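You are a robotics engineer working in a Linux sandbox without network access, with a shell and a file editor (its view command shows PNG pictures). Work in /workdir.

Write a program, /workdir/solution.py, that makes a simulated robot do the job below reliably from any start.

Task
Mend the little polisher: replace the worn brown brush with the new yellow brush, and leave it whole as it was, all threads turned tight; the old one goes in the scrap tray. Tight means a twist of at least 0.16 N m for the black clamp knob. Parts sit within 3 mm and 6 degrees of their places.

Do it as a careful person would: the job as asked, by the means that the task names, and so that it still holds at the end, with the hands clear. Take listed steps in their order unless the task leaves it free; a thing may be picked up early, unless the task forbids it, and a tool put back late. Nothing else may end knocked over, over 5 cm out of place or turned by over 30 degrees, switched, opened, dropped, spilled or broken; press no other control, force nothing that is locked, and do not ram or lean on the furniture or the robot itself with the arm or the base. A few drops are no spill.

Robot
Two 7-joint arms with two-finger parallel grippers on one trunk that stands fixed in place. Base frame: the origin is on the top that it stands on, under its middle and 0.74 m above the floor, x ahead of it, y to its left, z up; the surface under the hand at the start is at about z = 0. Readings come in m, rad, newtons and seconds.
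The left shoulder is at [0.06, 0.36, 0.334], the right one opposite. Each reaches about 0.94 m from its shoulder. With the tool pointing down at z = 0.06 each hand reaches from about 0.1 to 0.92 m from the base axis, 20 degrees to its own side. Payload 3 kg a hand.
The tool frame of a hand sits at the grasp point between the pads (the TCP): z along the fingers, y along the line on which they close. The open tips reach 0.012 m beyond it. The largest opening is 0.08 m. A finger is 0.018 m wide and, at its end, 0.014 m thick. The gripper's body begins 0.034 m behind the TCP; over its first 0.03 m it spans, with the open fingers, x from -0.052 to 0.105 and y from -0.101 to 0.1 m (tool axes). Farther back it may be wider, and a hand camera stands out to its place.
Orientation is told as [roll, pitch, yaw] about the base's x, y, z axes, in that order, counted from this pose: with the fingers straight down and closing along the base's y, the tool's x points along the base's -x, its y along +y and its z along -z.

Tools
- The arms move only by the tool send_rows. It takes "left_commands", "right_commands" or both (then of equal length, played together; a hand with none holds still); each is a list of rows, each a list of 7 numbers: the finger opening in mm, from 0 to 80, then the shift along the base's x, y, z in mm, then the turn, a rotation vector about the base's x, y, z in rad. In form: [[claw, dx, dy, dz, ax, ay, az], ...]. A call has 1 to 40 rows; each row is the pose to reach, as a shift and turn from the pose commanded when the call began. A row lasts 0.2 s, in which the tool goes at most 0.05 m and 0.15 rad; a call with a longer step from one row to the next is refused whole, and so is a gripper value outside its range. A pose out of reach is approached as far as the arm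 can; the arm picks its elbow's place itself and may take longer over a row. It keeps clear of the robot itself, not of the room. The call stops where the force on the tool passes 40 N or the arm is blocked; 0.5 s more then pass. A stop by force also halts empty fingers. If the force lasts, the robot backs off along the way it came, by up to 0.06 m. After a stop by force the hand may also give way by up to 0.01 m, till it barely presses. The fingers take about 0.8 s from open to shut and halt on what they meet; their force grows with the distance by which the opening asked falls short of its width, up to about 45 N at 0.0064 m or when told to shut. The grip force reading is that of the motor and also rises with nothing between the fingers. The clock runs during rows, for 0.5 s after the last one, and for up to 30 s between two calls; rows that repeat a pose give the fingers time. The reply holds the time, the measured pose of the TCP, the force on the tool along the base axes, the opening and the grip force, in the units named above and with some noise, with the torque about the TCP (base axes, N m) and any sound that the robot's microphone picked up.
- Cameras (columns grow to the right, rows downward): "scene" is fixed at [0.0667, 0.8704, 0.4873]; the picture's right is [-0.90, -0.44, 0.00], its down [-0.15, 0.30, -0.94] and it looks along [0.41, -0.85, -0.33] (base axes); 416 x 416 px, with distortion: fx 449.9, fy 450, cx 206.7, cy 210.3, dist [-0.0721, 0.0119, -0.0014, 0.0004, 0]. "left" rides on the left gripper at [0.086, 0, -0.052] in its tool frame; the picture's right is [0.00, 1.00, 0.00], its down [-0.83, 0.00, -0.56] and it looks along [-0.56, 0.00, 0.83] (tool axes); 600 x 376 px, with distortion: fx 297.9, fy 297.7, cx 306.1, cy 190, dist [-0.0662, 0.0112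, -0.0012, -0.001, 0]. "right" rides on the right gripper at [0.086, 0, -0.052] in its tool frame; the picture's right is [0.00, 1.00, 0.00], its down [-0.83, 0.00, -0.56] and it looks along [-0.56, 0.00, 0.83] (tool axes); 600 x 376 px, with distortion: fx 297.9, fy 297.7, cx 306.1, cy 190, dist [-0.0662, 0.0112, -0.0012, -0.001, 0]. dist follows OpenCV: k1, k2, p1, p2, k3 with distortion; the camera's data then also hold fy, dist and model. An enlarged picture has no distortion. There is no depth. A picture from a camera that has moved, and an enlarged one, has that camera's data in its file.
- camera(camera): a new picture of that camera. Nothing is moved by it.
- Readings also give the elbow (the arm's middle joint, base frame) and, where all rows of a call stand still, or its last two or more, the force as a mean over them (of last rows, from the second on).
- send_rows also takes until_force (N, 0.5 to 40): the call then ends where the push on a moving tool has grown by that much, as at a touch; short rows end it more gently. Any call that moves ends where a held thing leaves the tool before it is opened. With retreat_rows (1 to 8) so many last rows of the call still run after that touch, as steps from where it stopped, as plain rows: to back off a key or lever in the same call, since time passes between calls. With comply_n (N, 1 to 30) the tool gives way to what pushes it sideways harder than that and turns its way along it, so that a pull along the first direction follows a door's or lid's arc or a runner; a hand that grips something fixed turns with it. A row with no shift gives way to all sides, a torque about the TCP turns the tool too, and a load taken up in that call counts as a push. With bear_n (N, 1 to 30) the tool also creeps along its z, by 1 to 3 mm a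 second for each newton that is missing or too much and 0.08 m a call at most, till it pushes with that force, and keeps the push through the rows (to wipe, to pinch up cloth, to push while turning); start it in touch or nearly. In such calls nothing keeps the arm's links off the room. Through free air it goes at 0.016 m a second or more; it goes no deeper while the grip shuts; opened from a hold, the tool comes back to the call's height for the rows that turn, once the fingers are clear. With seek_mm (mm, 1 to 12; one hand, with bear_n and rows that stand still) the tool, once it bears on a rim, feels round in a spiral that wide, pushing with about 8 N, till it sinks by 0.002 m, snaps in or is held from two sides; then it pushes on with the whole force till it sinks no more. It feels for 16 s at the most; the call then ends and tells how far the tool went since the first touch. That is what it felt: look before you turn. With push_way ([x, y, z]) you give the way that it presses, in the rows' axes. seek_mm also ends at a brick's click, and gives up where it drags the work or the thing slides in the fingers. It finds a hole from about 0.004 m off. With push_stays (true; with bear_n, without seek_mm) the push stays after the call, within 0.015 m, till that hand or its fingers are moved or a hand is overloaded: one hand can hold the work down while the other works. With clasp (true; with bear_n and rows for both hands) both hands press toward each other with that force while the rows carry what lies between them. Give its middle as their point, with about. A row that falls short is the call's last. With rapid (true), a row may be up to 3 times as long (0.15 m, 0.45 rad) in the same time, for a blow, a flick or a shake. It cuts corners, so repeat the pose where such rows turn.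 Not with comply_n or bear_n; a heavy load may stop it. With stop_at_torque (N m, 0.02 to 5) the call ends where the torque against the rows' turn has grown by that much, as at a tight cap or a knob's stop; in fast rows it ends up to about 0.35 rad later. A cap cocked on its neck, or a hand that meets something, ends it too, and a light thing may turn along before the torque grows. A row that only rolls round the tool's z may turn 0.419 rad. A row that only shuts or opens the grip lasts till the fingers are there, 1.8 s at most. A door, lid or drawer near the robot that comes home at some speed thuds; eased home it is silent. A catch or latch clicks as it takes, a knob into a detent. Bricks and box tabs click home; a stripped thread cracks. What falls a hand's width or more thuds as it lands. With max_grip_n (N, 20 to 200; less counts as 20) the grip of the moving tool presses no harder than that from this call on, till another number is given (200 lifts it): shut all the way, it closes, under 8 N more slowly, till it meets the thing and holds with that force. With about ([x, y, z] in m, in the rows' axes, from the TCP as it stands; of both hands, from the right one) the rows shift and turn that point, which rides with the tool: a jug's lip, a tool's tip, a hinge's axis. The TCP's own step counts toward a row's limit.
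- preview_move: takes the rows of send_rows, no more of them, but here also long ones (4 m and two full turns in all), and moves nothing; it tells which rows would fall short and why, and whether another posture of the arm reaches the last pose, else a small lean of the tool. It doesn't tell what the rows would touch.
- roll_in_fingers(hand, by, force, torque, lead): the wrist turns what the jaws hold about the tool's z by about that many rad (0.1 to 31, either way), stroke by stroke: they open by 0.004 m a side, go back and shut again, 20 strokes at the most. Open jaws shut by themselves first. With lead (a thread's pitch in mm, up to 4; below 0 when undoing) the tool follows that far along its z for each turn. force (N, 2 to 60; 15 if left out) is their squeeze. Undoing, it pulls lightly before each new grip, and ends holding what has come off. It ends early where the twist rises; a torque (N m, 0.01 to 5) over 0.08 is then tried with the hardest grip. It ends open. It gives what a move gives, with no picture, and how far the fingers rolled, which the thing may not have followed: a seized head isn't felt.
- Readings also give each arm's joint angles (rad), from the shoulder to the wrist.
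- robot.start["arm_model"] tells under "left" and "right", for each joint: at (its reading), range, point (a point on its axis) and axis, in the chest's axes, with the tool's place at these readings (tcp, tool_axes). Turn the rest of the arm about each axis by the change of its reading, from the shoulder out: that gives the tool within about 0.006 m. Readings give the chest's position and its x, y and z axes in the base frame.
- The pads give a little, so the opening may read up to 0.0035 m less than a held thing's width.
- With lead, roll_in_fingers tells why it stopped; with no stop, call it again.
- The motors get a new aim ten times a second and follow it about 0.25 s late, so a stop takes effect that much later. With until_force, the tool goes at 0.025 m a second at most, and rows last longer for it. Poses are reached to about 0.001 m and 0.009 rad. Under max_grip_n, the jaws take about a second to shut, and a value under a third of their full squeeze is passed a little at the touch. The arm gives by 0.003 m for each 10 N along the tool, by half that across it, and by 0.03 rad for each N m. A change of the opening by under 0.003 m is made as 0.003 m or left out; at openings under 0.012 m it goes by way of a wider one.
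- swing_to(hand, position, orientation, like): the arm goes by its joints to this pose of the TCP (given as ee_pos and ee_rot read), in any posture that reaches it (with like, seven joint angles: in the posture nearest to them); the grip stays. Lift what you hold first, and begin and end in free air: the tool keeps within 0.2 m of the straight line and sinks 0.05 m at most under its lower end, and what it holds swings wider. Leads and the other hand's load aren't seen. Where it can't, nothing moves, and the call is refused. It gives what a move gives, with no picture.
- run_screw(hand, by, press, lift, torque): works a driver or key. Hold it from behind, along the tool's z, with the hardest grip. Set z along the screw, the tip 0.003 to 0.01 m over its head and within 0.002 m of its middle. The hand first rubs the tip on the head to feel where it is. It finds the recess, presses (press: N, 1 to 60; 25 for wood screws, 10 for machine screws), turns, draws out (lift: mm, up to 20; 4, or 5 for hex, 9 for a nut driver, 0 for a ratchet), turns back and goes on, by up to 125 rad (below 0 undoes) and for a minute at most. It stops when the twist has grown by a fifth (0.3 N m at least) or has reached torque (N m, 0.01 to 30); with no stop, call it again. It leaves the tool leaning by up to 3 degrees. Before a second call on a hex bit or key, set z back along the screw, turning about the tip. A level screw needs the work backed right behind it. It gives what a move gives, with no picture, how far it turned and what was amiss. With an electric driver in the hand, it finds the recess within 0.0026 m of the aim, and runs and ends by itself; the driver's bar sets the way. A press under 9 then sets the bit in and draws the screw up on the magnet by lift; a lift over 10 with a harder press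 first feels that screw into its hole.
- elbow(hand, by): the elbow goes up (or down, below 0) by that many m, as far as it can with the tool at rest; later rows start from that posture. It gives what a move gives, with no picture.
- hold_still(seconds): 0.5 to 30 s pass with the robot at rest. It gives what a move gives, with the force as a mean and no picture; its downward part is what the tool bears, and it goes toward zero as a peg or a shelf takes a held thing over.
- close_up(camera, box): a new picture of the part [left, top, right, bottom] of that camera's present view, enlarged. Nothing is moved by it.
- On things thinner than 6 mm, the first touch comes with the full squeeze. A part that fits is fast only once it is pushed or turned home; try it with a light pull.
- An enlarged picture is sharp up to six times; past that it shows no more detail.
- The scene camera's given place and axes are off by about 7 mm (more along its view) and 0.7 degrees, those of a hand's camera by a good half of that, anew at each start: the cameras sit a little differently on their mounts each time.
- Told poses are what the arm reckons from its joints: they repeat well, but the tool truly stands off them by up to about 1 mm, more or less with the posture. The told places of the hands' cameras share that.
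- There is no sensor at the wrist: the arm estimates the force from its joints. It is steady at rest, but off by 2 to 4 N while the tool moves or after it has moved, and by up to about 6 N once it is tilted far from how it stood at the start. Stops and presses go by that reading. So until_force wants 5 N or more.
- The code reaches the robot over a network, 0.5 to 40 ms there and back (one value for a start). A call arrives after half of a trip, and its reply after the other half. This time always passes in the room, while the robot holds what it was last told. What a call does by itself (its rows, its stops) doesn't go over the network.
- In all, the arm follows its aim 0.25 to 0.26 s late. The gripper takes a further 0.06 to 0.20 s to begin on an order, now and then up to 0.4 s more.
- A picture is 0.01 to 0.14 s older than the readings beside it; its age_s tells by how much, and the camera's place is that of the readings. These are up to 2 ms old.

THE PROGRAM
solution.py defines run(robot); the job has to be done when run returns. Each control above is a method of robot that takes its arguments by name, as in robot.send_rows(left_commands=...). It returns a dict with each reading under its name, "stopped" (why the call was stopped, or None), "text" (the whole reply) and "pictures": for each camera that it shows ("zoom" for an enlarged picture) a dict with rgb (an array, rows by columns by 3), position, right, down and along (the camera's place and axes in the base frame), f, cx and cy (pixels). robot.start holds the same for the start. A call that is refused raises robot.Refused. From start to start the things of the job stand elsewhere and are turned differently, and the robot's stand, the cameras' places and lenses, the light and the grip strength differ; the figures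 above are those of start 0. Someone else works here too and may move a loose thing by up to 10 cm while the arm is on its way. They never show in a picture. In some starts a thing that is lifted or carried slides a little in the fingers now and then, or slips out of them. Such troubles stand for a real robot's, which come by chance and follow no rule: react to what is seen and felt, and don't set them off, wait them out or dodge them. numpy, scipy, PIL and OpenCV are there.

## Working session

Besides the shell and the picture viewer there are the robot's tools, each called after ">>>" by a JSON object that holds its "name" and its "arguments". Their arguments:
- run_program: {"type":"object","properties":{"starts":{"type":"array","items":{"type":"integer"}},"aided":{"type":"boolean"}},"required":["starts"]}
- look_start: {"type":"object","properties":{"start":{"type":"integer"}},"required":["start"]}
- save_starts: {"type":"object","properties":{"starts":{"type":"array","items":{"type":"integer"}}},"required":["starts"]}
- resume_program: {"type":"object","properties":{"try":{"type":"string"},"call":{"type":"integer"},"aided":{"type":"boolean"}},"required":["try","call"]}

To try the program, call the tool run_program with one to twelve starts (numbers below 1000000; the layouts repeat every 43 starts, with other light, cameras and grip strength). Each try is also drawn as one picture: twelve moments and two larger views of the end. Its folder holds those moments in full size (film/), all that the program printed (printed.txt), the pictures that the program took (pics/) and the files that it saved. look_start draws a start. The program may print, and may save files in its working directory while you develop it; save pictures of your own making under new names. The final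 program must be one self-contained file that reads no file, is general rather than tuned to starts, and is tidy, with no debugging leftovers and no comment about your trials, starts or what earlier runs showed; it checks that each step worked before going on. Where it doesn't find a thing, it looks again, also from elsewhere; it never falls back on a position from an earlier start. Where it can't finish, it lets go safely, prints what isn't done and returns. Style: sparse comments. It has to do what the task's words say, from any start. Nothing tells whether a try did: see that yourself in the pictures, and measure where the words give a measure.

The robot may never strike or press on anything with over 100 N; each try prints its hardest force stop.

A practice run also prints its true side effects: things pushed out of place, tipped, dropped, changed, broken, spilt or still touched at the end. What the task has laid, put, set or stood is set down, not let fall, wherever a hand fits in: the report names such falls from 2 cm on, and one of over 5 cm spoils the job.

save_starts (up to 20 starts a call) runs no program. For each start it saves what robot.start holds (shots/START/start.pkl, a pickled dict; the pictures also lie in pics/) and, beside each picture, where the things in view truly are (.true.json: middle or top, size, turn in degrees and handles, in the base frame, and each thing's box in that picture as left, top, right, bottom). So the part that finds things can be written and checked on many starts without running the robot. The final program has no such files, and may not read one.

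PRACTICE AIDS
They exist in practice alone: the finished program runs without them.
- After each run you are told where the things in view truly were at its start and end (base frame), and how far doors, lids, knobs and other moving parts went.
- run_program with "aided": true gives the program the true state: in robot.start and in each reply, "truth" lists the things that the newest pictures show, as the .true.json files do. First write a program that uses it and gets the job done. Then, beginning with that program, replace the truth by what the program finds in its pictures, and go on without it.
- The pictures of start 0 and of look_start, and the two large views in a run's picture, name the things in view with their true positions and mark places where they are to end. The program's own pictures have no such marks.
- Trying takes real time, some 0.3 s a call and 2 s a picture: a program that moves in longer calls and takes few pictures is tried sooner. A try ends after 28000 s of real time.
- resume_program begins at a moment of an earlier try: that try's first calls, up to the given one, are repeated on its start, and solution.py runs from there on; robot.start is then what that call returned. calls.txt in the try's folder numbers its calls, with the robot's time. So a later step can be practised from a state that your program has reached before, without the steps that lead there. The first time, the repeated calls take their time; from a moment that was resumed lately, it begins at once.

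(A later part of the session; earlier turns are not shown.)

```bash
cd /workdir && wc -l dev/a_head.py dev/b_kin.py dev/c_see.py dev/d_arm.py dev/e_job.py && cat dev/build.sh && cat dev/a_head.py && cat dev/d_arm.py
```

```text
  219 dev/a_head.py
   55 dev/b_kin.py
  234 dev/c_see.py
  251 dev/d_arm.py
  578 dev/e_job.py
 1337 total
#!/bin/bash
cd /workdir
cat dev/a_head.py dev/b_kin.py dev/c_see.py dev/d_arm.py dev/e_job.py $@ > solution.py
python3 -c "import ast;ast.parse(open('/workdir/solution.py').read())"
"""Replace the worn brush of the little polisher.

The parts come off the spindle one by one and wait on the table, the worn brush goes in the tray,
and the stack is built up again on the new brush. All places are measured with the hands' cameras.
"""
from collections import namedtuple
from contextlib import suppress
from dataclasses import dataclass, replace

import cv2
import numpy as np
from scipy import ndimage, optimize
from scipy.spatial.transform import Rotation as Rot

UP = np.array([0.0, 0.0, 1.0])
TOOL_DOWN = np.diag([-1.0, 1.0, -1.0])
# At this lean the spindle passes between the palm and the hand's camera.
LEAN = np.pi / 4
# Heights of the TCP that clear the spindle, and everything on the table.
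TRAVEL, HIGH = 0.22, 0.36
MEETING = np.array([0.36, 0.0, HIGH])

SPINDLE_TOP = 0.170
KNOB_ON_TIP = 0.166
COLLAR_TOP = 0.046
BASE_TOP = 0.040
TRAY_FLOOR = 0.004
# About how high a wheel lies that has fallen on the tray, the polisher or another part.
PERCH = 0.02
BORE = 0.0064
PITCH = 0.00125

TABLE, RED, NOT_RED, GOLD, BLUE, PLAIN, BROWN, DARK, LIGHT = range(9)

# An upright box with rounded corners, whose faces along x may lean inward.
Solid = namedtuple('Solid', 'x y yaw half_x half_y round top bottom taper', defaults=[-1.0, 0.0])

# The robot's mast, the things along the back of the table, and the walls.
FIXTURES = (Solid(0, 0, 0, 0, 0, 0.03, 2.0), Solid(0, 0, 0, 0, 0, 0.05, 0.06), Solid(0, 0, 0, 0.075, 0.027, 0, 0.13),
            Solid(1.6, 0, 0, 1.0, 2.0, 0, 0.21), Solid(1.76, 0, 0, 1.0, 2.0, 0, 2.0),
            Solid(0, 1.88, 0, 2.0, 1.0, 0, 2.0), Solid(0, -1.88, 0, 2.0, 1.0, 0, 2.0))

# Balls round the gripper and the wrist: x, y, z in the tool frame, and the radius.
HAND_BALLS = np.array(
    [[0, y, -0.004, 0.013] for y in (-0.034, 0.034)]
    + [[0, y, z, 0.024] for y in (-0.082, -0.04, 0, 0.04, 0.082) for z in (-0.056, -0.088)]
    + [[0.094, 0, -0.066, 0.026], [-0.041, 0, -0.055, 0.02], [-0.041, 0, -0.075, 0.02]]
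    + [[0, 0, z, 0.052] for z in (-0.14, -0.19, -0.24)])


class Trouble(Exception):
    """The job can't go on."""


class Again(Trouble):
    """The step has to be planned anew."""


class Slip(Trouble):
    """The part has left the fingers of the arm that is given with this."""


def wrap(angle):
    return (angle + np.pi) % (2 * np.pi) - np.pi


def heading(yaw):
    return np.stack(np.broadcast_arrays(np.cos(yaw), np.sin(yaw), 0.0), -1)


def at(xy, z):
    return np.array([xy[0], xy[1], z])


def apart(a, b):
    return np.hypot(a[0] - b[0], a[1] - b[1])


def stance(yaw, lean=0.0):
    """Tool axes with the wrist leaning toward yaw and the camera on top."""
    angles = np.stack(np.broadcast_arrays(0.0, lean, yaw), -1)
    return Rot.from_euler('xyz', angles).as_matrix() @ TOOL_DOWN


def turn_between(a, b):
    return Rot.from_matrix(a @ b.T).magnitude()


def span(half, step):
    return step * np.arange(-int(half / step), int(half / step) + 1)


def lattice(*axes):
    return np.stack(np.meshgrid(*axes, indexing='ij'), -1).reshape(-1, len(axes))


def circle(radius, z, count):
    return radius * heading(np.linspace(0, 2 * np.pi, count, endpoint=False)) + z * UP


def frame(half_x, half_y, z):
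    shares = np.linspace(-0.85, 0.85, 5)
    return np.r_[lattice(half_x * shares, [-half_y, half_y], [z]), lattice([-half_x, half_x], half_y * shares, [z])]


def board(rises, sides):
    """Points on the leaflet's sloping face, from the middle of its front edge."""
    return lattice(rises, sides) @ np.array([[0.5, 0, 0.866], [0, 1, 0]])


def pattern(*groups):
    """Points with the colour expected at each, from groups of (points, colour)."""
    return (np.concatenate([points for points, _ in groups]),
            np.concatenate([np.full(len(points), 1 << colour, np.uint16) for points, colour in groups]))


def rings(*faces):
    return pattern(*((circle(radius, z, 16), colour) for radius, z, colour in faces))


def post(xy, radius, top):
    return Solid(xy[0], xy[1], 0.0, 0.0, 0.0, radius, top)


def distance(solids, points):
    """Distance of points from the nearest solid."""
    nearest = np.full(points.shape[:-1], 1.0)
    for s in solids:
        dx, dy = points[..., 0] - s.x, points[..., 1] - s.y
        u = np.abs(dx * np.cos(s.yaw) + dy * np.sin(s.yaw)) - s.half_x
        u = (u + s.taper * points[..., 2]) / np.hypot(1, s.taper)
        v = np.abs(dy * np.cos(s.yaw) - dx * np.sin(s.yaw)) - s.half_y
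        side = np.hypot(np.maximum(u, 0), np.maximum(v, 0)) + np.minimum(np.maximum(u, v), 0) - s.round
        above = np.maximum(points[..., 2] - s.top, s.bottom - points[..., 2])
        outside = np.hypot(np.maximum(side, 0), np.maximum(above, 0))
        nearest = np.minimum(nearest, outside + np.minimum(np.maximum(side, above), 0))
    return nearest


@dataclass(eq=False)
class Thing:
    name: str
    looks: tuple = ()
    yaws: tuple = (0.0,)
    least: float = 0.85  # share of its looks that has to match
    shown: float = 0.75  # share that has to be in view


@dataclass(eq=False)
class Part(Thing):
    rims: tuple = ()  # circles: radius, height over the foot
    height: float = 0.029
    radius: float = 0.047
    grip: float = 0.0338  # height of the TCP over the foot
    width: float = 0.030  # as the fingers read it
    lean: float = LEAN
    lobe: float = 0.0


BASE = Thing('polisher', pattern((frame(0.078, 0.058, BASE_TOP), RED), (frame(0.071, 0.051, BASE_TOP), RED),
                                 (frame(0.094, 0.074, 0.025), NOT_RED), (frame(0.104, 0.084, 0.025), TABLE)),
             tuple(span(1.5, 0.31)), least=0.65)
TRAY = Thing('scrap tray', pattern((frame(0.069, 0.059, 0.016), PLAIN), (frame(0.05, 0.04, 0.01), PLAIN),
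                                   (frame(0.083, 0.073, 0.012), TABLE), (frame(0.093, 0.083, 0.012), TABLE)),
             tuple(span(1.5, 0.35)))
LEAFLET = Thing('leaflet', pattern((board([0.008, 0.02], span(0.2, 0.049)), PLAIN),
                                   (board([0.02, 0.04, 0.06], [-0.2, 0.2]), PLAIN),
                                   (lattice([-0.008, -0.02], span(0.2, 0.049), [0.0]), TABLE),
                                   (board([0.005, 0.02, 0.035], [-0.222, 0.222]), TABLE)),
                tuple(span(0.65, 0.1)), least=0.88, shown=0.5)

HUB = ((BORE, 0.029), (0.015, 0.029), (0.016, 0.028))
WHEEL_RIM = (0.0469, 0.018)
WORN = Part('worn brush', rings((0.003, 0.029, DARK), (0.011, 0.029, BROWN), (0.019, 0.019, BROWN),
                                (0.027, 0.017, BROWN)), rims=HUB + ((0.021, 0.019),))
YELLOW = Part('yellow brush', rings((0.027, 0.017, GOLD), (0.040, 0.017, GOLD), (0.056, 0.005, TABLE)),
              least=0.78, rims=HUB + ((0.021, 0.019),))
BLACK = Part('black brush', rings((0.012, 0.029, LIGHT), (0.026, 0.017, DARK), (0.039, 0.017, DARK),
                                  (0.056, 0.005, TABLE)), rims=HUB + ((0.021, 0.019),))
CREAM = Part('buffing wheel', rings((0.012, 0.029, BLUE), (0.024, 0.018, PLAIN), (0.042, 0.018, PLAIN),
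                                    (0.056, 0.005, TABLE)), least=0.78, rims=HUB + ((0.0197, 0.019), WHEEL_RIM))
SPACER = Part('spacer', rings((0.010, 0.012, GOLD), (0.012, 0.012, GOLD), (0.022, 0.005, TABLE)),
              rims=((0.0071, 0.012), (0.0149, 0.0115)), height=0.012, radius=0.015, grip=0.017, width=0.029)
FLANGE = Part('flange', rings((0.012, 0.008, PLAIN), (0.022, 0.003, PLAIN), (0.032, 0.001, TABLE)),
              rims=((0.0064, 0.013), (0.013, 0.013), (0.026, 0.0028)), height=0.013, radius=0.026, grip=0.0188,
              width=0.025)
KNOB = Part('knob', rings((0.006, 0.013, PLAIN), (0.014, 0.013, PLAIN), (0.026, 0.013, TABLE)),
            rims=((0.0185, 0.0185), (0.0185, 0.007)), height=0.020, radius=0.020, grip=0.014, width=0.0375,
            lean=0.0, lobe=0.0013)
# What shows of the bare spindle's foot, and of the wheel under the knob.
COLLAR = Part('collar', rims=((0.0178, 0.0), (0.0198, -0.003)), grip=0.0)
WHEEL = Part('wheel', rims=(WHEEL_RIM,), grip=0.0)

OVER_THE_BRUSH = (SPACER, BLACK, CREAM, FLANGE, KNOB)


def on_edge(part, colour):
    hoop = circle(0.75 * part.radius, 0, 12)[:, ::-1] + part.radius * UP
    around = frame(part.height / 2 + 0.011, part.radius + 0.007, part.radius)
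    return replace(part, looks=pattern((hoop, colour), (around, TABLE)), yaws=tuple(span(1.5, 0.3)), rims=(),
                   grip=part.radius)


def without_table(part):
    points, bits = part.looks
    return replace(part, looks=(points[bits != 1 << TABLE], bits[bits != 1 << TABLE]), least=0.85)


PERCHED = {part: without_table(part) for part in (WORN, YELLOW, BLACK, CREAM)}

# How else a part may lie after a fall: upside down, or on its edge with its axis along the yaw.
TUMBLED = {
    SPACER: (on_edge(SPACER, GOLD),),
    FLANGE: (replace(FLANGE, rims=((BORE, 0.013), (0.026, 0.013)), grip=0.0145, width=0.05),),
    KNOB: (replace(KNOB, looks=rings((0.0075, 0.02, GOLD), (0.015, 0.013, PLAIN), (0.026, 0.007, TABLE)),
                   rims=((0.004, 0.02), (0.0105, 0.02)), lobe=0.0), on_edge(KNOB, PLAIN)),
}


class Arm:
    """One arm with its gripper and camera; aim and aim_rot are the pose last commanded."""

    def __init__(self, robot, name, state):
        self.robot, self.name, self.state = robot, name, state
        self.chain = Chain(state['arm_model'][name], np.array(state['chest position']))
        self.side = np.sign(self.chain.shoulder[1])
        self.rest_yaw = 1.3 * self.side
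        self.rest_point = at(self.chain.shoulder, 0.42) + 0.24 * heading(self.rest_yaw)
        self.opening = min(80.0, 1000 * self.width)
        self.held = None
        self.level = 0.0  # the lean at which the held part is level
        self.resting = False
        self.calibrated = False
        self.blocked = []
        self.aim, self.aim_rot = self.pos, self.rot
        camera = robot.start['pictures'][name]
        axes = np.array([camera['right'], camera['down'], camera['along']]).T
        self.mount = np.r_[(camera['position'] - self.pos) @ self.rot, Rot.from_matrix(self.rot.T @ axes).as_rotvec()]

    def reading(self, key):
        return np.array(self.state[f'{self.name}_{key}'], float)

    @property
    def pos(self):
        return self.reading('ee_pos')

    @property
    def rot(self):
        return Rot.from_euler('xyz', self.reading('ee_rot')).as_matrix() @ TOOL_DOWN

    @property
    def width(self):
        return float(self.reading('width'))

    @property
    def yaw(self):
        return np.arctan2(-self.aim_rot[0, 1], self.aim_rot[1, 1])

    @property
    def lean(self):
        return np.arctan2(-self.aim_rot[:, 2] @ heading(self.yaw), -self.aim_rot[2, 2])

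    def call(self, tool, **options):
        try:
            reply = getattr(self.robot, tool)(**options)
        except self.robot.Refused as refusal:
            return {'stopped': f'refused: {refusal}'}
        self.state.update(reply)
        return reply

    def bearing(self, point):
        return np.arctan2(point[1] - self.chain.shoulder[1], point[0] - self.chain.shoulder[0])

    def check_hold(self, stopped):
        if self.held and ('left the tool' in (stopped or '') or self.width < self.opening / 1000 + 0.003):
            self.held = None
            raise Slip(self)

    def follow(self, points, rots, settle=0, **options):
        """Go through these poses; returns why the move was stopped, if it was."""
        self.resting = False
        for first in range(0, len(points), 22):
            p, R = points[first:first + 22], rots[first:first + 22]
            rows = np.c_[np.full(len(p), self.opening), 1000 * (p - self.aim),
                         Rot.from_matrix(R @ self.aim_rot.T).as_rotvec()].tolist()
            rows += rows[-1:] * settle * (first + 22 >= len(points))
            stopped = self.call('send_rows', **{f'{self.name}_commands': rows}, **options)['stopped']
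            self.aim, self.aim_rot = p[-1], R[-1]
            if stopped and 'as much as was asked' in stopped:
                self.aim = at(self.aim, self.pos[2])
            elif stopped or np.linalg.norm(self.pos - self.aim) > 0.006 or turn_between(self.aim_rot, self.rot) > 0.04:
                self.aim, self.aim_rot = self.pos, self.rot
                stopped = stopped or 'fell short'
            self.check_hold(stopped)
            if stopped:
                return stopped
        return None

    def glide(self, point, rot=None, step=0.03, swivel=0.12, **options):
        turn = np.zeros(3) if rot is None else Rot.from_matrix(rot @ self.aim_rot.T).as_rotvec()
        count = int(max(np.linalg.norm(point - self.aim) / step, np.linalg.norm(turn) / swivel)) + 1
        shares = np.linspace(0, 1, count + 1)[1:, None]
        return self.follow(self.aim + shares * (point - self.aim),
                           Rot.from_rotvec(shares * turn).as_matrix() @ self.aim_rot, **options)

    def move(self, point, rot=None, **options):
        """Glide to a pose that has to be reached."""
        if self.glide(point, rot, **options):
            self.baulk(point, self.yaw)

    def feel(self, z, force, step=0.006):
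        """Go straight up or down to this height; returns whether a touch stopped the hand before."""
        stopped = self.glide(at(self.aim, z), step=step, until_force=force)
        if stopped == 'fell short':
            self.baulk(self.aim, self.yaw)
        return bool(stopped)

    def descend(self, z, step=0.006):
        """Go down with open fingers; returns False, with the hand eased off, if they land on something."""
        if self.feel(z, 8, step) and self.pos[2] > z + 0.002:
            self.glide(self.pos + 0.002 * UP)
            return False
        return True

    def baulk(self, point, yaw):
        """Give up a way to a place and start over from the resting posture."""
        self.blocked.append((point, yaw))
        self.rest()
        raise Again

    def vault(self, point, yaw, lean):
        """Go high over everything to a pose; returns why that failed, if it did."""
        if self.glide(at(self.aim, max(self.aim[2], HIGH))) and self.aim[2] > TRAVEL - 0.01:
            self.glide(at(self.aim - 0.08 * heading(self.bearing(self.aim)), HIGH))
        self.raise_elbow()
        over = at(point, max(point[2], HIGH))
        stopped = self.swing(over, stance(yaw, lean)) and self.follow(*self.route(over, yaw, lean, HIGH))
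        return stopped or self.glide(point, settle=1)

    def rest(self):
        if not self.resting and all(self.vault(self.rest_point, self.rest_yaw, LEAN) for _ in range(3)):
            raise Trouble(f"the {self.name} arm can't get out of the way")
        self.resting = True

    def fingers(self, opening):
        if abs(opening - self.opening) > 1:
            self.opening = opening
            self.follow(self.aim[None], self.aim_rot[None], settle=1)

    def grasp(self, part, width=None):
        """Take hold of a part; opens again and returns False if nothing of its width is there."""
        width = width or part.width
        # Short of shut, so that emptied fingers don't close on the spindle.
        self.fingers(1000 * width - 9)
        if abs(self.width - width) > 0.004:
            self.release(1000 * width + 25)
            return False
        self.held, self.level = part, self.lean
        return True

    def release(self, opening=55):
        self.held = None
        self.fingers(opening)

    def swing(self, point, rot):
        """Go by the joints, in free air, to the posture with the elbow up."""
        posture = self.chain.inverse(point[None], rot[None])[0][0]
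        stopped = self.call('swing_to', hand=self.name, position=point.tolist(), like=posture.tolist(),
                            orientation=Rot.from_matrix(rot @ TOOL_DOWN).as_euler('xyz').tolist())['stopped']
        self.resting = False
        self.aim, self.aim_rot = (self.pos, self.rot) if stopped else (point, rot)
        self.check_hold(stopped)
        return stopped

    def raise_elbow(self):
        """Bring the elbow back up, where the plans expect it, if it has sunk."""
        posture = self.chain.inverse(self.aim[None], self.aim_rot[None])[0]
        sunk = self.chain.forward(posture)[2][0, 3, 2] - self.reading('elbow')[2]
        if sunk > 0.05:
            self.check_hold(self.call('elbow', hand=self.name, by=float(sunk))['stopped'])

    def spin(self, centre, angle):
        """Turn the knob anticlockwise by about this angle, following its thread; returns whether it was there."""
        way, middle, height, turned = np.sign(angle), self.yaw, self.aim[2], 0.0
        for _ in range(30):
            self.release(50)
            self.glide(at(centre, height + PITCH * turned / (2 * np.pi)))
            self.glide(self.aim, stance(middle - 1.4 * way), swivel=0.4, settle=1)
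            if not self.grasp(KNOB):
                return False
            begin = wrap(self.yaw - middle)
            stroke = way * min(1.4 - way * begin, abs(angle - turned))
            stopped = self.glide(self.aim + PITCH * stroke / (2 * np.pi) * UP, stance(middle + begin + stroke),
                                 swivel=0.4, settle=1, **({} if way > 0 else {'stop_at_torque': 0.3}))
            turned += wrap(self.yaw - middle) - begin
            if abs(angle - turned) < 0.5 or stopped not in (None, 'fell short'):
                break
        self.release(50)
        self.glide(self.aim, stance(middle - 0.6 * way), swivel=0.4, settle=1)
        return True

    def roll(self, by, **options):
        lead = np.sign(by) * 1000 * PITCH
        reply = self.call('roll_in_fingers', hand=self.name, by=by, force=25, lead=lead, **options)
        self.aim, self.aim_rot, self.opening = self.pos, self.rot, 1000 * self.width
        return reply['stopped'] or '', abs(reply.get('fingers rolled', 0))

    def seek(self):
        """Feel round for the way down."""
        self.call('send_rows', **{f'{self.name}_commands': [[self.opening, 0, 0, 0, 0, 0, 0]] * 2},
                  bear_n=6, seek_mm=4, push_way=[0, 0, -1])
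        self.aim, self.aim_rot = self.pos, self.rot

    def route(self, point, yaw, lean, height):
        """Poses that lead up, round the arm's own base at this height or above, and down."""
        start, end = (np.array([apart(p, self.chain.shoulder), self.bearing(p), wrap(y - self.bearing(p)), tip, p[2]])
                      for p, y, tip in ((self.aim, self.yaw, self.lean), (point, yaw, lean)))
        # The wrist may be wound by more than half a turn.
        wound = -self.chain.mirror * self.reading('joint angles')[6]
        start[2] = wound + wrap(start[2] - wound)
        keys = [start, np.r_[start[:4], max(start[4], height)], np.r_[end[:4], max(end[4], height)], end]
        legs = [end[None]]
        for a, b in zip(keys[-2::-1], keys[:0:-1]):
            out, round_, turn, tip, rise = b - a
            length = np.linalg.norm([out, max(a[0], b[0]) * round_, rise])
            rows = max(length / 0.028, np.hypot(round_ + turn, tip) / 0.08)
            shares = np.linspace(0, np.pi, int(np.ceil(rows - 1e-6)), endpoint=False)
            legs.insert(0, a + (1 - np.cos(shares))[:, None] / 2 * (b - a))
        out, bearing, turn, tip, z = np.concatenate(legs).T
        points = at(self.chain.shoulder, 0) + out[:, None] * heading(bearing) + z[:, None] * UP
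        return points, stance(bearing + turn, tip)

    def merit(self, points, rots, solids):
        """For each pose: 1 or more if it is well clear of the joints' limits and the solids, below 0 if not."""
        postures, slack = self.chain.inverse(points, rots)
        centres, radii = self.chain.balls(postures)
        room = (distance(solids, centres) - radii).min(1)
        if self.held:
            rim = points[:, None] + circle(self.held.radius, 0.01 - self.held.grip, 8)
            room = np.minimum(room, distance(solids, rim).min(1))
        return np.minimum(slack / 0.4, room / 0.03)

    def look(self, mask=True):
        view = View(self.call('camera', camera=self.name)['pictures'][self.name], self.pos, self.rot, self.mount)
        for side in (-1, 1) if mask else ():
            pad = self.width / 2
            view.hide(lattice([-0.011, 0.011], side * (pad + np.array([0, 0.016])), [-0.008, 0.012]))
            view.hide(np.r_[lattice([-0.011, 0.011], side * (pad + np.array([0.006, 0.018])), [-0.006]),
                            lattice([-0.013, 0.013], side * (pad + np.array([0.012, 0.04])), [-0.035])])
        return view

    def look_past(self):
        """A view of the room, without what the hand holds."""
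        view = self.look()
        if self.held:
            radius, grip = self.held.radius + 0.003, self.held.grip
            view.hide(np.r_[circle(radius, 0.02 - grip, 24), circle(radius, -grip, 24)] @ stance(0, self.level))
        return view

    def in_fingers(self):
        """How far the held part lies off the TCP toward the wrist; None if it has tipped in the fingers."""
        view = self.look()
        axes = view.rot @ stance(0, self.level).T
        level, share = fit(view, self.held, view.pos, (0.005, 0.001, 0, 0, 0, 0), axes, held=True)
        loose, better = fit(view, self.held, view.pos, (0.006, 0.001, 0.007, 0, 0.3, 0), axes, held=True)
        if better > max(share + 0.15, 0.5) and abs(loose[4]) > 0.08:
            return None
        return level[0] if share > 0.33 else 0.0
```

```bash
cd /workdir && cat dev/e_job.py
```

```text
class Job:
    def __init__(self, robot):
        state = dict(robot.start)
        self.arms = [Arm(robot, name, state) for name in ('left', 'right')]
        self.stack = [WORN, *OVER_THE_BRUSH]
        self.spots = {}
        self.floors = {}
        self.room = None
        self.decoys = []
        self.tight = True

    # What is where

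    def seat(self, part):
        """Height of a part's foot on the spindle."""
        under = self.stack[:self.stack.index(part)] if part in self.stack else self.stack
        return COLLAR_TOP + sum(p.height for p in under) + 0.001 * (part is KNOB)

    def other(self, arm):
        return next(each for each in self.arms if each is not arm)

    def home(self, part):
        if part in self.stack:
            return BASE
        return TRAY if self.floors.get(part) == TRAY_FLOOR else None

    def body(self, thing):
        """The solids that make up a thing where it stands."""
        x, y, yaw = self.spots[thing]
        if thing is BASE:
            return [Solid(x, y, yaw, 0.087, 0.067, 0, BASE_TOP), post((x, y), 0.01, SPINDLE_TOP + 0.005),
                    post((x, y), 0.047 if self.stack else 0.02, self.seat(None))]
        if thing is TRAY:
            return [Solid(x, y, yaw, 0.075, 0.065, 0, 0.022)]
        if thing is LEAFLET:
            ridge = at((x, y), 0) + 0.17 * heading(yaw)
            return [Solid(*ridge[:2], yaw, 0.17, 0.21, 0.008, 0.29, taper=0.577)]
        return [post((x, y), thing.radius, self.floors[thing] + thing.height)]

    def bodies(self, *but):
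        return [solid for thing in self.spots if thing not in but for solid in self.body(thing)]

    def solids(self, arm, but=None):
        """What an arm has to keep clear of while the other one rests."""
        solids = [*FIXTURES, *self.bodies(but)]
        for each in self.arms:
            x, y, _ = each.chain.shoulder
            solids += [post((x, y), 0.07, 0.14), post((x, y), 0.058, 0.4), Solid(x - 0.07, y, 0, 0.08, 0.1, 0, 0.04)]
            if each is not arm:
                solids += [Solid(x, y, each.rest_yaw, 0, 0.07, 0.06, 0.75),
                           Solid(*each.rest_point[:2], each.rest_yaw, 0.16, 0, 0.1, 0.75, 0.39)]
        return solids

    def find(self, thing, views, middle, reach, fallen=False):
        """Note where the views show a thing near the middle; returns whether they do."""
        taken = self.bodies(thing, TRAY if thing is WORN else None) + self.decoys if isinstance(thing, Part) else []
        lies = [(lie, 0.0, taken) for lie in (thing, *TUMBLED.get(thing, ()) * fallen)]
        if fallen and thing in PERCHED:
            hubs = [post(self.spots[part], 0.02, 1) for part in self.floors if part is not thing]
            lies.append((PERCHED[thing], PERCH, hubs + [solid for solid in taken if solid.top > BASE_TOP]))
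        for lie, floor, taken in lies:
            spot = search(views, lie, middle, reach, floor, taken)
            if spot is not None:
                self.spots[thing] = spot
                if isinstance(thing, Part):
                    inset = -distance([self.body(TRAY)[0]._replace(top=1)], at(spot, 0)) if thing is WORN else 0
                    self.floors[thing] = TRAY_FLOOR if inset > 0.045 else floor
                return True
        return False

    def notice(self, view):
        """Follow things that no longer show where they were."""
        for thing, spot in list(self.spots.items()):
            seen, right = np.ravel(votes([view], thing, spot[None], self.floors.get(thing, 0.0)))
            if seen > 0.9 and right < (thing.least - 0.2) * seen:
                self.find(thing, [view], spot, (0.12, 0.12))

    def survey(self):
        views = []
        for arm in self.arms:
            arm.release(80)
            arm.glide(at(arm.aim, max(arm.aim[2], 0.40)))
            arm.rest()
        for arm in self.arms:
            for _ in range(3):
                mount, share = mount_by_pads(arm.look(mask=False), arm.mount)
                if share > 0.6:
                    arm.mount = mount
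                    break
                arm.swing(arm.aim + 0.03 * UP, stance(0.4 * arm.side, 0.5))
            else:
                raise Trouble(f"the {arm.name} camera doesn't show the fingers")
            views.append(arm.look())
        missing = [BASE, TRAY, LEAFLET, YELLOW]
        for point in ((0.42, 0.18, 0.45), (0.48, 0.38, 0.45), (0.32, 0.12, 0.5)):
            for arm in self.arms:
                arm.swing(np.array(point) * [1, arm.side, 1], stance(0, 0.6))
                views.append(arm.look())
                arm.rest()
            missing = [thing for thing in missing if not self.find(thing, views, (0.32, 0), (0.32, 0.68))]
            if not missing:
                break
        if set(missing) - {LEAFLET}:
            raise Trouble("can't find the " + ', '.join(thing.name for thing in missing))
        cells = lattice(np.arange(0, 0.7, 0.005), np.arange(-0.8, 0.8, 0.005), [0.0]).reshape(140, -1, 3)
        free = np.any([view.read(view.colours, view.pixels(cells), smooth=False) >> TABLE & 1 for view in views], 0)
        room = 0.005 * ndimage.distance_transform_edt(np.pad(free, 1))[1:-1, 1:-1]
        self.room = cells[::5, ::5].reshape(-1, 3), room[::5, ::5].ravel()

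    def hunt(self, arm, thing, middle):
        """Look for a thing from higher up and from all sides."""
        self.activate(arm)
        lookouts = [at(middle, 0.38) + reach * heading(yaw) for reach, yaw in
                    ((0.1, 0), (0.2, 1.2), (0.2, -1.2), (0.12, 2.6), (0.12, -2.6))]
        for point in lookouts + [np.array([0.42, y * arm.side, 0.45]) for y in (0.18, 0.4, -0.05)]:
            merit, yaw = self.approach(arm, point, [point[2]], 0.6)
            if merit > 0:
                self.travel(arm, point, yaw, 0.6)
                if self.find(thing, [arm.look_past()], point, (0.35, 0.35), fallen=True):
                    return True
        return False

    def locate(self, arm, part, middle):
        """Find a loose part from where the hand is, or else from elsewhere."""
        view = arm.look()
        if not (self.find(part, [view], middle, (0.13, 0.13), fallen=True) or self.hunt(arm, part, middle)):
            raise Trouble(f"can't find the {part.name}")
        self.notice(view)

    # Getting there

    def approach(self, arm, xy, heights, lean, but=None, yaws=None):
        """The best yaw to work at a place from, with its merit."""
        turns = span(2.4, 0.15) if yaws is None else wrap(yaws - arm.bearing(xy))
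        yaws = arm.bearing(xy) + turns
        points = np.tile([at(xy, z) for z in heights], (len(turns), 1))
        rots = stance(np.repeat(yaws, len(heights)), lean)
        merits = arm.merit(points, rots, self.solids(arm, but)).reshape(len(turns), -1).min(1)
        merits[np.abs(turns) > 2.45] = -1
        for point, yaw in arm.blocked:
            merits[(np.abs(wrap(yaws - yaw)) < 0.4) & (apart(point, xy) < 0.025)] = -1
        best = (np.tanh(merits) - 0.04 * np.abs(turns)).argmax()
        return merits[best], yaws[best]

    def site(self, arm, part, thing, lean=None):
        """Merit and yaw for handling a part on the spindle, in the tray or where it lies."""
        foot = self.seat(part) if thing is BASE else TRAY_FLOOR if thing is TRAY else self.floors[part]
        heights = (*np.linspace(foot + part.grip, TRAVEL, 4), HIGH)
        return self.approach(arm, self.spots[thing], heights, part.lean if lean is None else lean, but=thing)

    def serves(self, arm, part, goal):
        return arm.calibrated and self.site(arm, part, goal)[0] > 0

    def parking(self, arm, part):
        """A free place for the held part, from where it can be brought to its goal, and the yaw to set it down."""
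        fetcher = arm if self.serves(arm, part, TRAY if part is WORN else BASE) else self.other(arm)
        visits = dict.fromkeys([(arm, round(arm.level, 1)), (fetcher, round(part.lean, 1))])
        cells, room = self.room
        room = np.minimum(room, distance(self.solids(arm), cells)) - part.radius
        stretch = np.maximum(apart(cells.T, arm.chain.shoulder), 0.6)
        from_mast = np.minimum(apart(cells.T, (0, 0)), 0.25)
        cost = apart(cells.T, arm.aim) + 2 * (stretch - from_mast) - 3 * np.minimum(room, 0.06)
        places, tried = [], []
        for i in np.argsort(cost):
            if len(places) >= 20 or len(tried) >= 120:
                break
            if room[i] > 0.025 and all(apart(cells[i], other) > 0.03 for other in tried):
                tried.append(cells[i])
                merits, yaws = zip(*(self.approach(each, cells[i], (part.grip, 0.12, TRAVEL, HIGH), lean,
                                                   yaws=span(3.1, 0.3)) for each, lean in visits))
                if min(merits) > 0.1:
                    turn = abs(yaws[0] - arm.bearing(cells[i]))
                    places.append((cost[i] + 0.04 * turn - 0.3 * min(*merits, 0.7), i, yaws[0]))
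        if not places:
            raise Trouble(f'there is no free place for the {part.name}')
        _, i, yaw = min(places)
        return cells[i], yaw

    def travel(self, arm, point, yaw, lean):
        """Go to a pose: just over the spindle's height if that way is clear, else high up."""
        points, rots = arm.route(point, yaw, lean, TRAVEL)
        high = points[:, 2] >= TRAVEL - 1e-6
        merits = arm.merit(points[high], rots[high], self.solids(arm))
        if merits.min() > np.clip(min(merits[0], merits[-1]), 0, 0.4) - 0.05:
            arm.raise_elbow()
            if not arm.follow(points, rots, settle=1):
                return
        if arm.vault(point, yaw, lean):
            arm.baulk(point, yaw)

    def activate(self, arm):
        self.other(arm).rest()

    def choose(self, part, goal):
        """The arm and lean to take a part with, and the goal; None for it if the part has to be parked on the way."""
        source = BASE if part in self.stack else part

        def score(arm, lean, end, least):
            merit = min(self.site(arm, part, place, lean)[0] for place in (source, end) if place)
            if merit <= least or not arm.calibrated and BASE in (source, end):
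                return 0
            reach = 0 if end or least else min(apart(self.spots[source], arm.chain.shoulder), 0.45)
            return min(merit - least, 0.7) + 0.1 * (not arm.resting) + 2 * reach

        ways = [([part.lean], goal, 0), ([part.lean], None, 0)]
        ways += [([0.0, LEAN / 2, LEAN], None, least) for least in (0, -0.2) if source is part]
        for leans, end, least in ways:
            scores = {(arm, lean): score(arm, lean, end, least) for arm in self.arms for lean in leans}
            arm, lean = max(scores, key=scores.get)
            if scores[arm, lean] > 0:
                self.activate(arm)
                return arm, lean, end
        raise Trouble(f'neither arm can reach the {part.name}')

    # Measuring

    def calibrate(self, arm):
        """Find how the camera sits, from the buffing wheel as seen on the way down to it."""
        self.activate(arm)
        arm.release(80)
        for _ in range(4):
            heights = (0.34, 0.275, 0.215)
            merit, yaw = self.approach(arm, self.spots[BASE], heights, LEAN, but=BASE)
            if merit <= 0:
                return
            spot = self.spots[BASE]
            try:
                self.travel(arm, at(spot, heights[0]), yaw, LEAN)
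                if not self.find(BASE, [arm.look()], spot, (0.13, 0.13)):
                    self.hunt(arm, BASE, spot)
                    continue
            except Again:
                continue
            if apart(spot, self.spots[BASE]) > 0.02:
                continue
            views = []
            for z in heights:
                arm.glide(at(self.spots[BASE], z), settle=2)
                views.append(arm.look(mask=False))
            mount, middle, share = mount_by_part(views, arm.mount, WHEEL, at(self.spots[BASE], self.seat(CREAM)))
            if share > 0.45:
                arm.mount, arm.calibrated = mount, True
                self.spots[BASE][:2] = middle
                return

    def measure_spindle(self, view):
        """Note where the view shows the spindle; returns whether it does."""
        part = COLLAR if not self.stack else WHEEL if KNOB in self.stack else self.stack[-1]
        z = part.grip + (COLLAR_TOP if not self.stack else self.seat(CREAM if part is WHEEL else part))
        spot = self.spots[BASE]
        params, share = fit(view, part, at(spot, z), (0.003, 0.003, 0, 0, 0, 0))
        seen = search([view], BASE, spot, (0.13, 0.13))
        if seen is not None and share < 0.6:
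            # A fit that bears out the known place needs fewer edges.
            share += 0.1 * (apart(seen, spot) < 0.015 and np.linalg.norm(params) < 0.0015)
            shift, better = fit(view, part, at(seen, z), (0.008, 0.008, 0, 0, 0, 0))
            if better > share:
                spot, params, share = seen, shift, better
        if share > 0.38:
            self.spots[BASE] = spot + at(params, 0)
        return share > 0.38

    def lookout(self, arm, target, radius, yaw, lean):
        """Go where a ring on the target shows beside the held part."""
        view = arm.look_past()
        axes = stance(yaw) @ TOOL_DOWN
        shifts = lattice((0, 0.06, 0.11, 0.16, 0.22), (0, -0.08, 0.08, -0.15, 0.15, -0.22, 0.22), (0, 0.06))
        points = at(target, TRAVEL) + shifts[np.argsort(np.linalg.norm(shifts * [1, 1.5, 2], axis=1))] @ axes.T
        rots = stance(np.full(len(points), yaw), lean)
        merits = np.minimum(*(arm.merit(p, rots, self.solids(arm)) for p in (points, points * [1, 1, 0] + HIGH * UP)))
        scores = []
        for point, merit in zip(points, merits):
            view.place(point, rots[0], arm.mount)
            free = merit > 0.2 and all(apart(point, other) > 0.025 for other, _ in arm.blocked)
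            scores.append(free * view.shows(view.pixels(target + circle(radius, 0, 16))).mean())
        self.travel(arm, points[np.argmax(scores)], yaw, lean)
        return arm.look_past()

    def reach_spindle(self, arm, part):
        """Come near the spindle and measure it; returns the yaw to work there from."""
        for _ in range(4):
            spot = self.spots[BASE]
            merit, yaw = self.site(arm, part, BASE)
            if merit <= 0:
                break
            if arm.held:
                view = self.lookout(arm, at(spot, self.seat(part)), 0.028, yaw, part.lean)
            else:
                self.travel(arm, at(spot, TRAVEL), self.site(arm, FLANGE, BASE)[1] if part is KNOB else yaw, LEAN)
                view = arm.look()
            if not self.measure_spindle(view):
                self.hunt(arm, BASE, spot)
            elif apart(spot, self.spots[BASE]) < 0.012:
                self.notice(view)
                return yaw
        raise Again

    def measure_part(self, view, part):
        """Note where a close view shows a part; returns how it lies, None if that is unclear."""
        spot, floor = self.spots[part], self.floors[part]
        lies = (part, *TUMBLED.get(part, ()))
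        fits = [(*fit(view, lie, at(spot, floor + lie.grip), (0.007, 0.007, 0, 0, 0, 0.53 if lie.lobe else 0)), lie)
                for lie in lies if lie.rims]
        params, share, lie = max(fits, key=lambda each: each[1])
        if share > 0.42:
            self.spots[part] = at(spot + params[:3], 0.0)
            return lie
        for lie in lies:
            seen = search([view], lie, spot, (0.015, 0.015), floor)
            if seen is not None:
                self.spots[part] = seen
                return lie
        return None

    # Handling

    def lift(self, arm, clear):
        """Draw the held part straight up till the TCP is at the clear height."""
        for _ in range(4):
            if not arm.feel(clear, 14, step=0.01):
                return
            arm.glide(arm.aim + at(np.clip(arm.reading('wrist_force') * 1e-4, -5e-4, 5e-4), -0.001))
        arm.feel(self.seat(arm.held) + arm.held.grip - 0.002, 8)
        arm.release()
        raise Again

    def straddle(self, arm, part, yaw, foot):
        """Bring the open fingers round a part on the spindle; returns False if they land on something."""
        self.travel(arm, at(self.spots[BASE], TRAVEL), yaw, part.lean)
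        return arm.descend(foot + part.grip, step=0.01)

    def take_off(self, arm, part):
        arm.release()
        if not self.straddle(arm, part, self.reach_spindle(arm, part), self.seat(part)):
            raise Again
        if part is KNOB:
            self.tight = False
            if not arm.spin(self.spots[BASE], 36):
                raise Again
            if not any('come off' in arm.roll(-12)[0] for _ in range(8)):
                raise Trouble("the knob doesn't come off")
        if not arm.grasp(part):
            raise Again
        self.lift(arm, SPINDLE_TOP + part.grip + 0.008)
        self.stack.remove(part)

    def pick_up(self, arm, part, lean):
        """Take a part from the table; returns whether it is held fit to go on to its goal."""
        arm.release()
        spot = self.spots[part]
        self.travel(arm, at(spot, TRAVEL), self.site(arm, part, part, lean)[1], lean)
        self.locate(arm, part, spot)
        if apart(spot, self.spots[part]) > 0.015 or apart(spot, arm.aim) > 0.015:
            raise Again
        floor = self.floors[part]
        arm.move(at(self.spots[part], floor + part.grip + 0.06), settle=2)
        seen = self.measure_part(arm.look(), part)
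        lie, spot = seen or part, self.spots[part]
        z = floor + lie.grip
        if lie is not part:
            yaws = None if lie.rims else spot[2] + np.array([0, np.pi])
            merit, yaw = self.approach(arm, spot, (z, TRAVEL, HIGH), 0.0, but=part, yaws=yaws)
            if merit <= 0:
                arm.blocked += [(spot, yaw) for yaw in span(3.2, 0.7)]
                raise Again
            arm.release(72)
            self.travel(arm, at(spot, z + 0.06), yaw, 0.0)
        arm.move(at(spot, z + (0.04 if seen else 0.06)))
        level = arm.descend(lie.grip if floor == PERCH else z)
        if not arm.grasp(part, lie.width):
            if not level:
                arm.blocked.append((spot, arm.yaw))
            elif not seen:
                self.decoys.append(post(spot, 0.01, 1))
            raise Again
        del self.spots[part], self.floors[part]
        arm.move(arm.aim + 0.03 * UP, step=0.008)
        if not lie.rims:
            # Set down at a lean, it tips over on to a face.
            arm.level = LEAN
        elif lie is not part:
            self.hand_over(arm, lie.grip + part.grip - part.height)
        return seen is part and level and floor != PERCH

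    def hand_over(self, giver, gap):
        """Turn the held part over: the other hand takes it from the far end, with its TCP this gap away."""
        taker, part = self.other(giver), giver.held
        out, yaw = np.array([0, taker.side, 0]), taker.side * np.pi / 2
        sideways = stance(yaw, np.pi / 2)
        taker.release(62)
        if (giver.follow(*giver.route(MEETING, -yaw, np.pi / 2, MEETING[2]))
                or taker.follow(*taker.route(MEETING + (gap + 0.1) * out, yaw, np.pi / 2, MEETING[2]))
                or taker.glide(taker.aim, sideways @ Rot.from_euler('z', yaw).as_matrix(), swivel=0.3)):
            raise Trouble(f"the hands can't meet to turn the {part.name} over")
        taker.glide(MEETING + gap * out, step=0.01, until_force=8)
        if taker.grasp(part):
            taker.level = 0.0
            giver.release(75)
        giver.glide(MEETING - 0.1 * out)
        taker.glide(MEETING + 0.1 * out)
        taker.glide(taker.aim, sideways, swivel=0.3)

    def set_down(self, arm, xy, floor, yaw):
        """Returns False, with the part still held, if something is in the way."""
        part = arm.held
        z = floor + part.grip
        self.travel(arm, at(xy, z + 0.04), yaw, arm.level)
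        if not arm.feel(z + 0.01, 6):
            arm.feel(z - 0.005, 5, step=0.002)
        if arm.pos[2] > z + 0.018:
            arm.glide(at(xy, TRAVEL))
            return False
        arm.release(max(55, arm.opening + 25))
        self.spots[part], self.floors[part] = at(xy, 0.0), floor
        arm.glide(at(xy, z + 0.04), step=0.015)
        arm.glide(at(xy, TRAVEL), settle=1)
        self.locate(arm, part, xy)
        return True

    def park(self, arm):
        self.activate(arm)
        for _ in range(3):
            cell, yaw = self.parking(arm, arm.held)
            if self.set_down(arm, cell, 0.0, yaw):
                return
            cells, room = self.room
            room[:] = np.minimum(room, np.linalg.norm(cells - cell, axis=1) - 0.08)
        raise Trouble(f'there is no free place for the {arm.held.name}')

    def scrap(self, arm, part):
        for _ in range(4):
            spot = self.spots[TRAY]
            merit, yaw = self.site(arm, part, TRAY)
            if merit <= 0:
                break
            view = self.lookout(arm, at(spot, 0.01), 0.075, yaw, part.lean)
            if not self.find(TRAY, [view], spot, (0.13, 0.13)):
                self.hunt(arm, TRAY, spot)
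            elif apart(spot, self.spots[TRAY]) < 0.02 and self.set_down(arm, self.spots[TRAY], TRAY_FLOOR, yaw):
                return
        raise Again

    def put_on(self, arm, part):
        yaw = self.reach_spindle(arm, part)
        clear = SPINDLE_TOP + part.grip + 0.008
        arm.move(at(self.spots[BASE], clear), stance(yaw, part.lean), settle=1)
        offset = 0.0 if part is KNOB else arm.in_fingers()
        if offset is None:
            raise Again
        arm.move(at(self.spots[BASE], clear - 0.003) - offset * heading(yaw), step=0.004, settle=1)
        seat = part.grip + (KNOB_ON_TIP if part is KNOB else self.seat(part))
        for _ in range(4):
            if part is KNOB or not arm.feel(seat + 0.005, 8):
                arm.feel(seat - 0.004, 6, step=0.002)
            if arm.pos[2] < seat + 0.002:
                break
            if part is KNOB:
                arm.seek()
            else:
                arm.glide(arm.pos + at(arm.pos - arm.aim, 0) / 2)
        if not -0.003 < arm.pos[2] - seat < (0.002 if part is KNOB else 0.005):
            self.lift(arm, clear)
            raise Again
        arm.release()
        self.stack.append(part)
        if part is KNOB:
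            self.tighten(arm)
        else:
            arm.feel(SPINDLE_TOP + 0.02, 12, step=0.02)

    def tighten(self, arm):
        """Screw the knob down, and feel with shut fingers whether it has come down all the way."""
        if not arm.spin(self.spots[BASE], -30):
            raise Slip(arm)
        for _ in range(10):
            stopped, rolled = arm.roll(15, torque=0.5)
            if 'twist' in stopped and rolled < 0.8:
                break
        else:
            raise Trouble("the knob doesn't come tight")
        top = self.seat(KNOB) + KNOB.height
        arm.release(60)
        arm.glide(at(self.spots[BASE], top + 0.025))
        arm.fingers(0)
        arm.feel(top + 0.008, 5, step=0.002)
        self.tight = abs(arm.pos[2] - 0.012 - top) < 0.002
        arm.glide(at(arm.aim, TRAVEL))

    def recover(self, part, arm, lost):
        """Find a part that has slipped: feel for it on the spindle if it was lost there, else look for it."""
        self.activate(arm)
        arm.release()
        arm.feel(max(arm.aim[2], TRAVEL), 12, step=0.02)
        if part in self.stack:
            self.stack.remove(part)
        if apart(lost, self.spots[BASE]) < 0.03:
            yaw, foot = self.site(arm, part, BASE)[1], KNOB_ON_TIP if part is KNOB else self.seat(part)
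            if any(self.straddle(arm, part, yaw, foot) for _ in range(2)) and arm.grasp(part):
                self.stack.append(part)
            arm.release()
            arm.feel(SPINDLE_TOP + 0.03, 12, step=0.02)
        if part not in self.stack:
            self.locate(arm, part, lost)

    def carry(self, part, goal):
        arm, lean, goal = self.choose(part, goal)
        if part in self.stack:
            self.take_off(arm, part)
        elif not self.pick_up(arm, part, lean):
            return
        if goal is BASE:
            self.put_on(arm, part)
        elif goal is TRAY:
            self.scrap(arm, part)

    def bring(self, part, goal):
        """Bring a part to the goal: the spindle (BASE), the TRAY, or anywhere on the table (None)."""
        slip, self.decoys = None, []
        for arm in self.arms:
            arm.blocked.clear()
        for _ in range(20):
            holders = [arm for arm in self.arms if arm.held]
            try:
                if slip:
                    self.recover(part, *slip)
                    slip = None
                elif holders:
                    self.park(holders[0])
                elif self.home(part) is not goal or part is KNOB and goal is BASE and not self.tight:
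                    self.carry(part, goal)
                else:
                    return
            except Again:
                continue
            except Slip as event:
                slip = event.args[0], event.args[0].pos
        raise Trouble(f"the {part.name} can't be brought to its place")

    def mend(self):
        self.survey()
        for arm in sorted(self.arms, key=lambda arm: apart(arm.chain.shoulder, self.spots[BASE])):
            self.calibrate(arm)
        for part in reversed(OVER_THE_BRUSH):
            self.bring(part, None)
        self.bring(WORN, TRAY)
        for part in (YELLOW, *OVER_THE_BRUSH):
            self.bring(part, BASE)

    def withdraw(self):
        """Put down what is still held and take the hands clear."""
        for arm in sorted(self.arms, key=lambda arm: arm.resting):
            with suppress(Trouble):
                if arm.held:
                    self.park(arm)
            with suppress(Trouble):
                if arm.held:
                    arm.feel(0.0, 6)
                arm.release(max(55, arm.opening))
            with suppress(Trouble):
                arm.rest()

    def undone(self):
        steps = {'put the worn brush in the tray': self.home(WORN) is TRAY,
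                 **{f'fit the {part.name}': part in self.stack and WORN not in self.stack
                    for part in (YELLOW, *OVER_THE_BRUSH)},
                 'tighten the knob': self.tight and WORN not in self.stack}
        return [step for step, done in steps.items() if not done]


def run(robot):
    job = Job(robot)
    try:
        job.mend()
        print('The polisher is mended.')
    except Trouble as trouble:
        print(f'Stopped: {trouble}. Not done: {", ".join(job.undone())}.')
    finally:
        job.withdraw()
```

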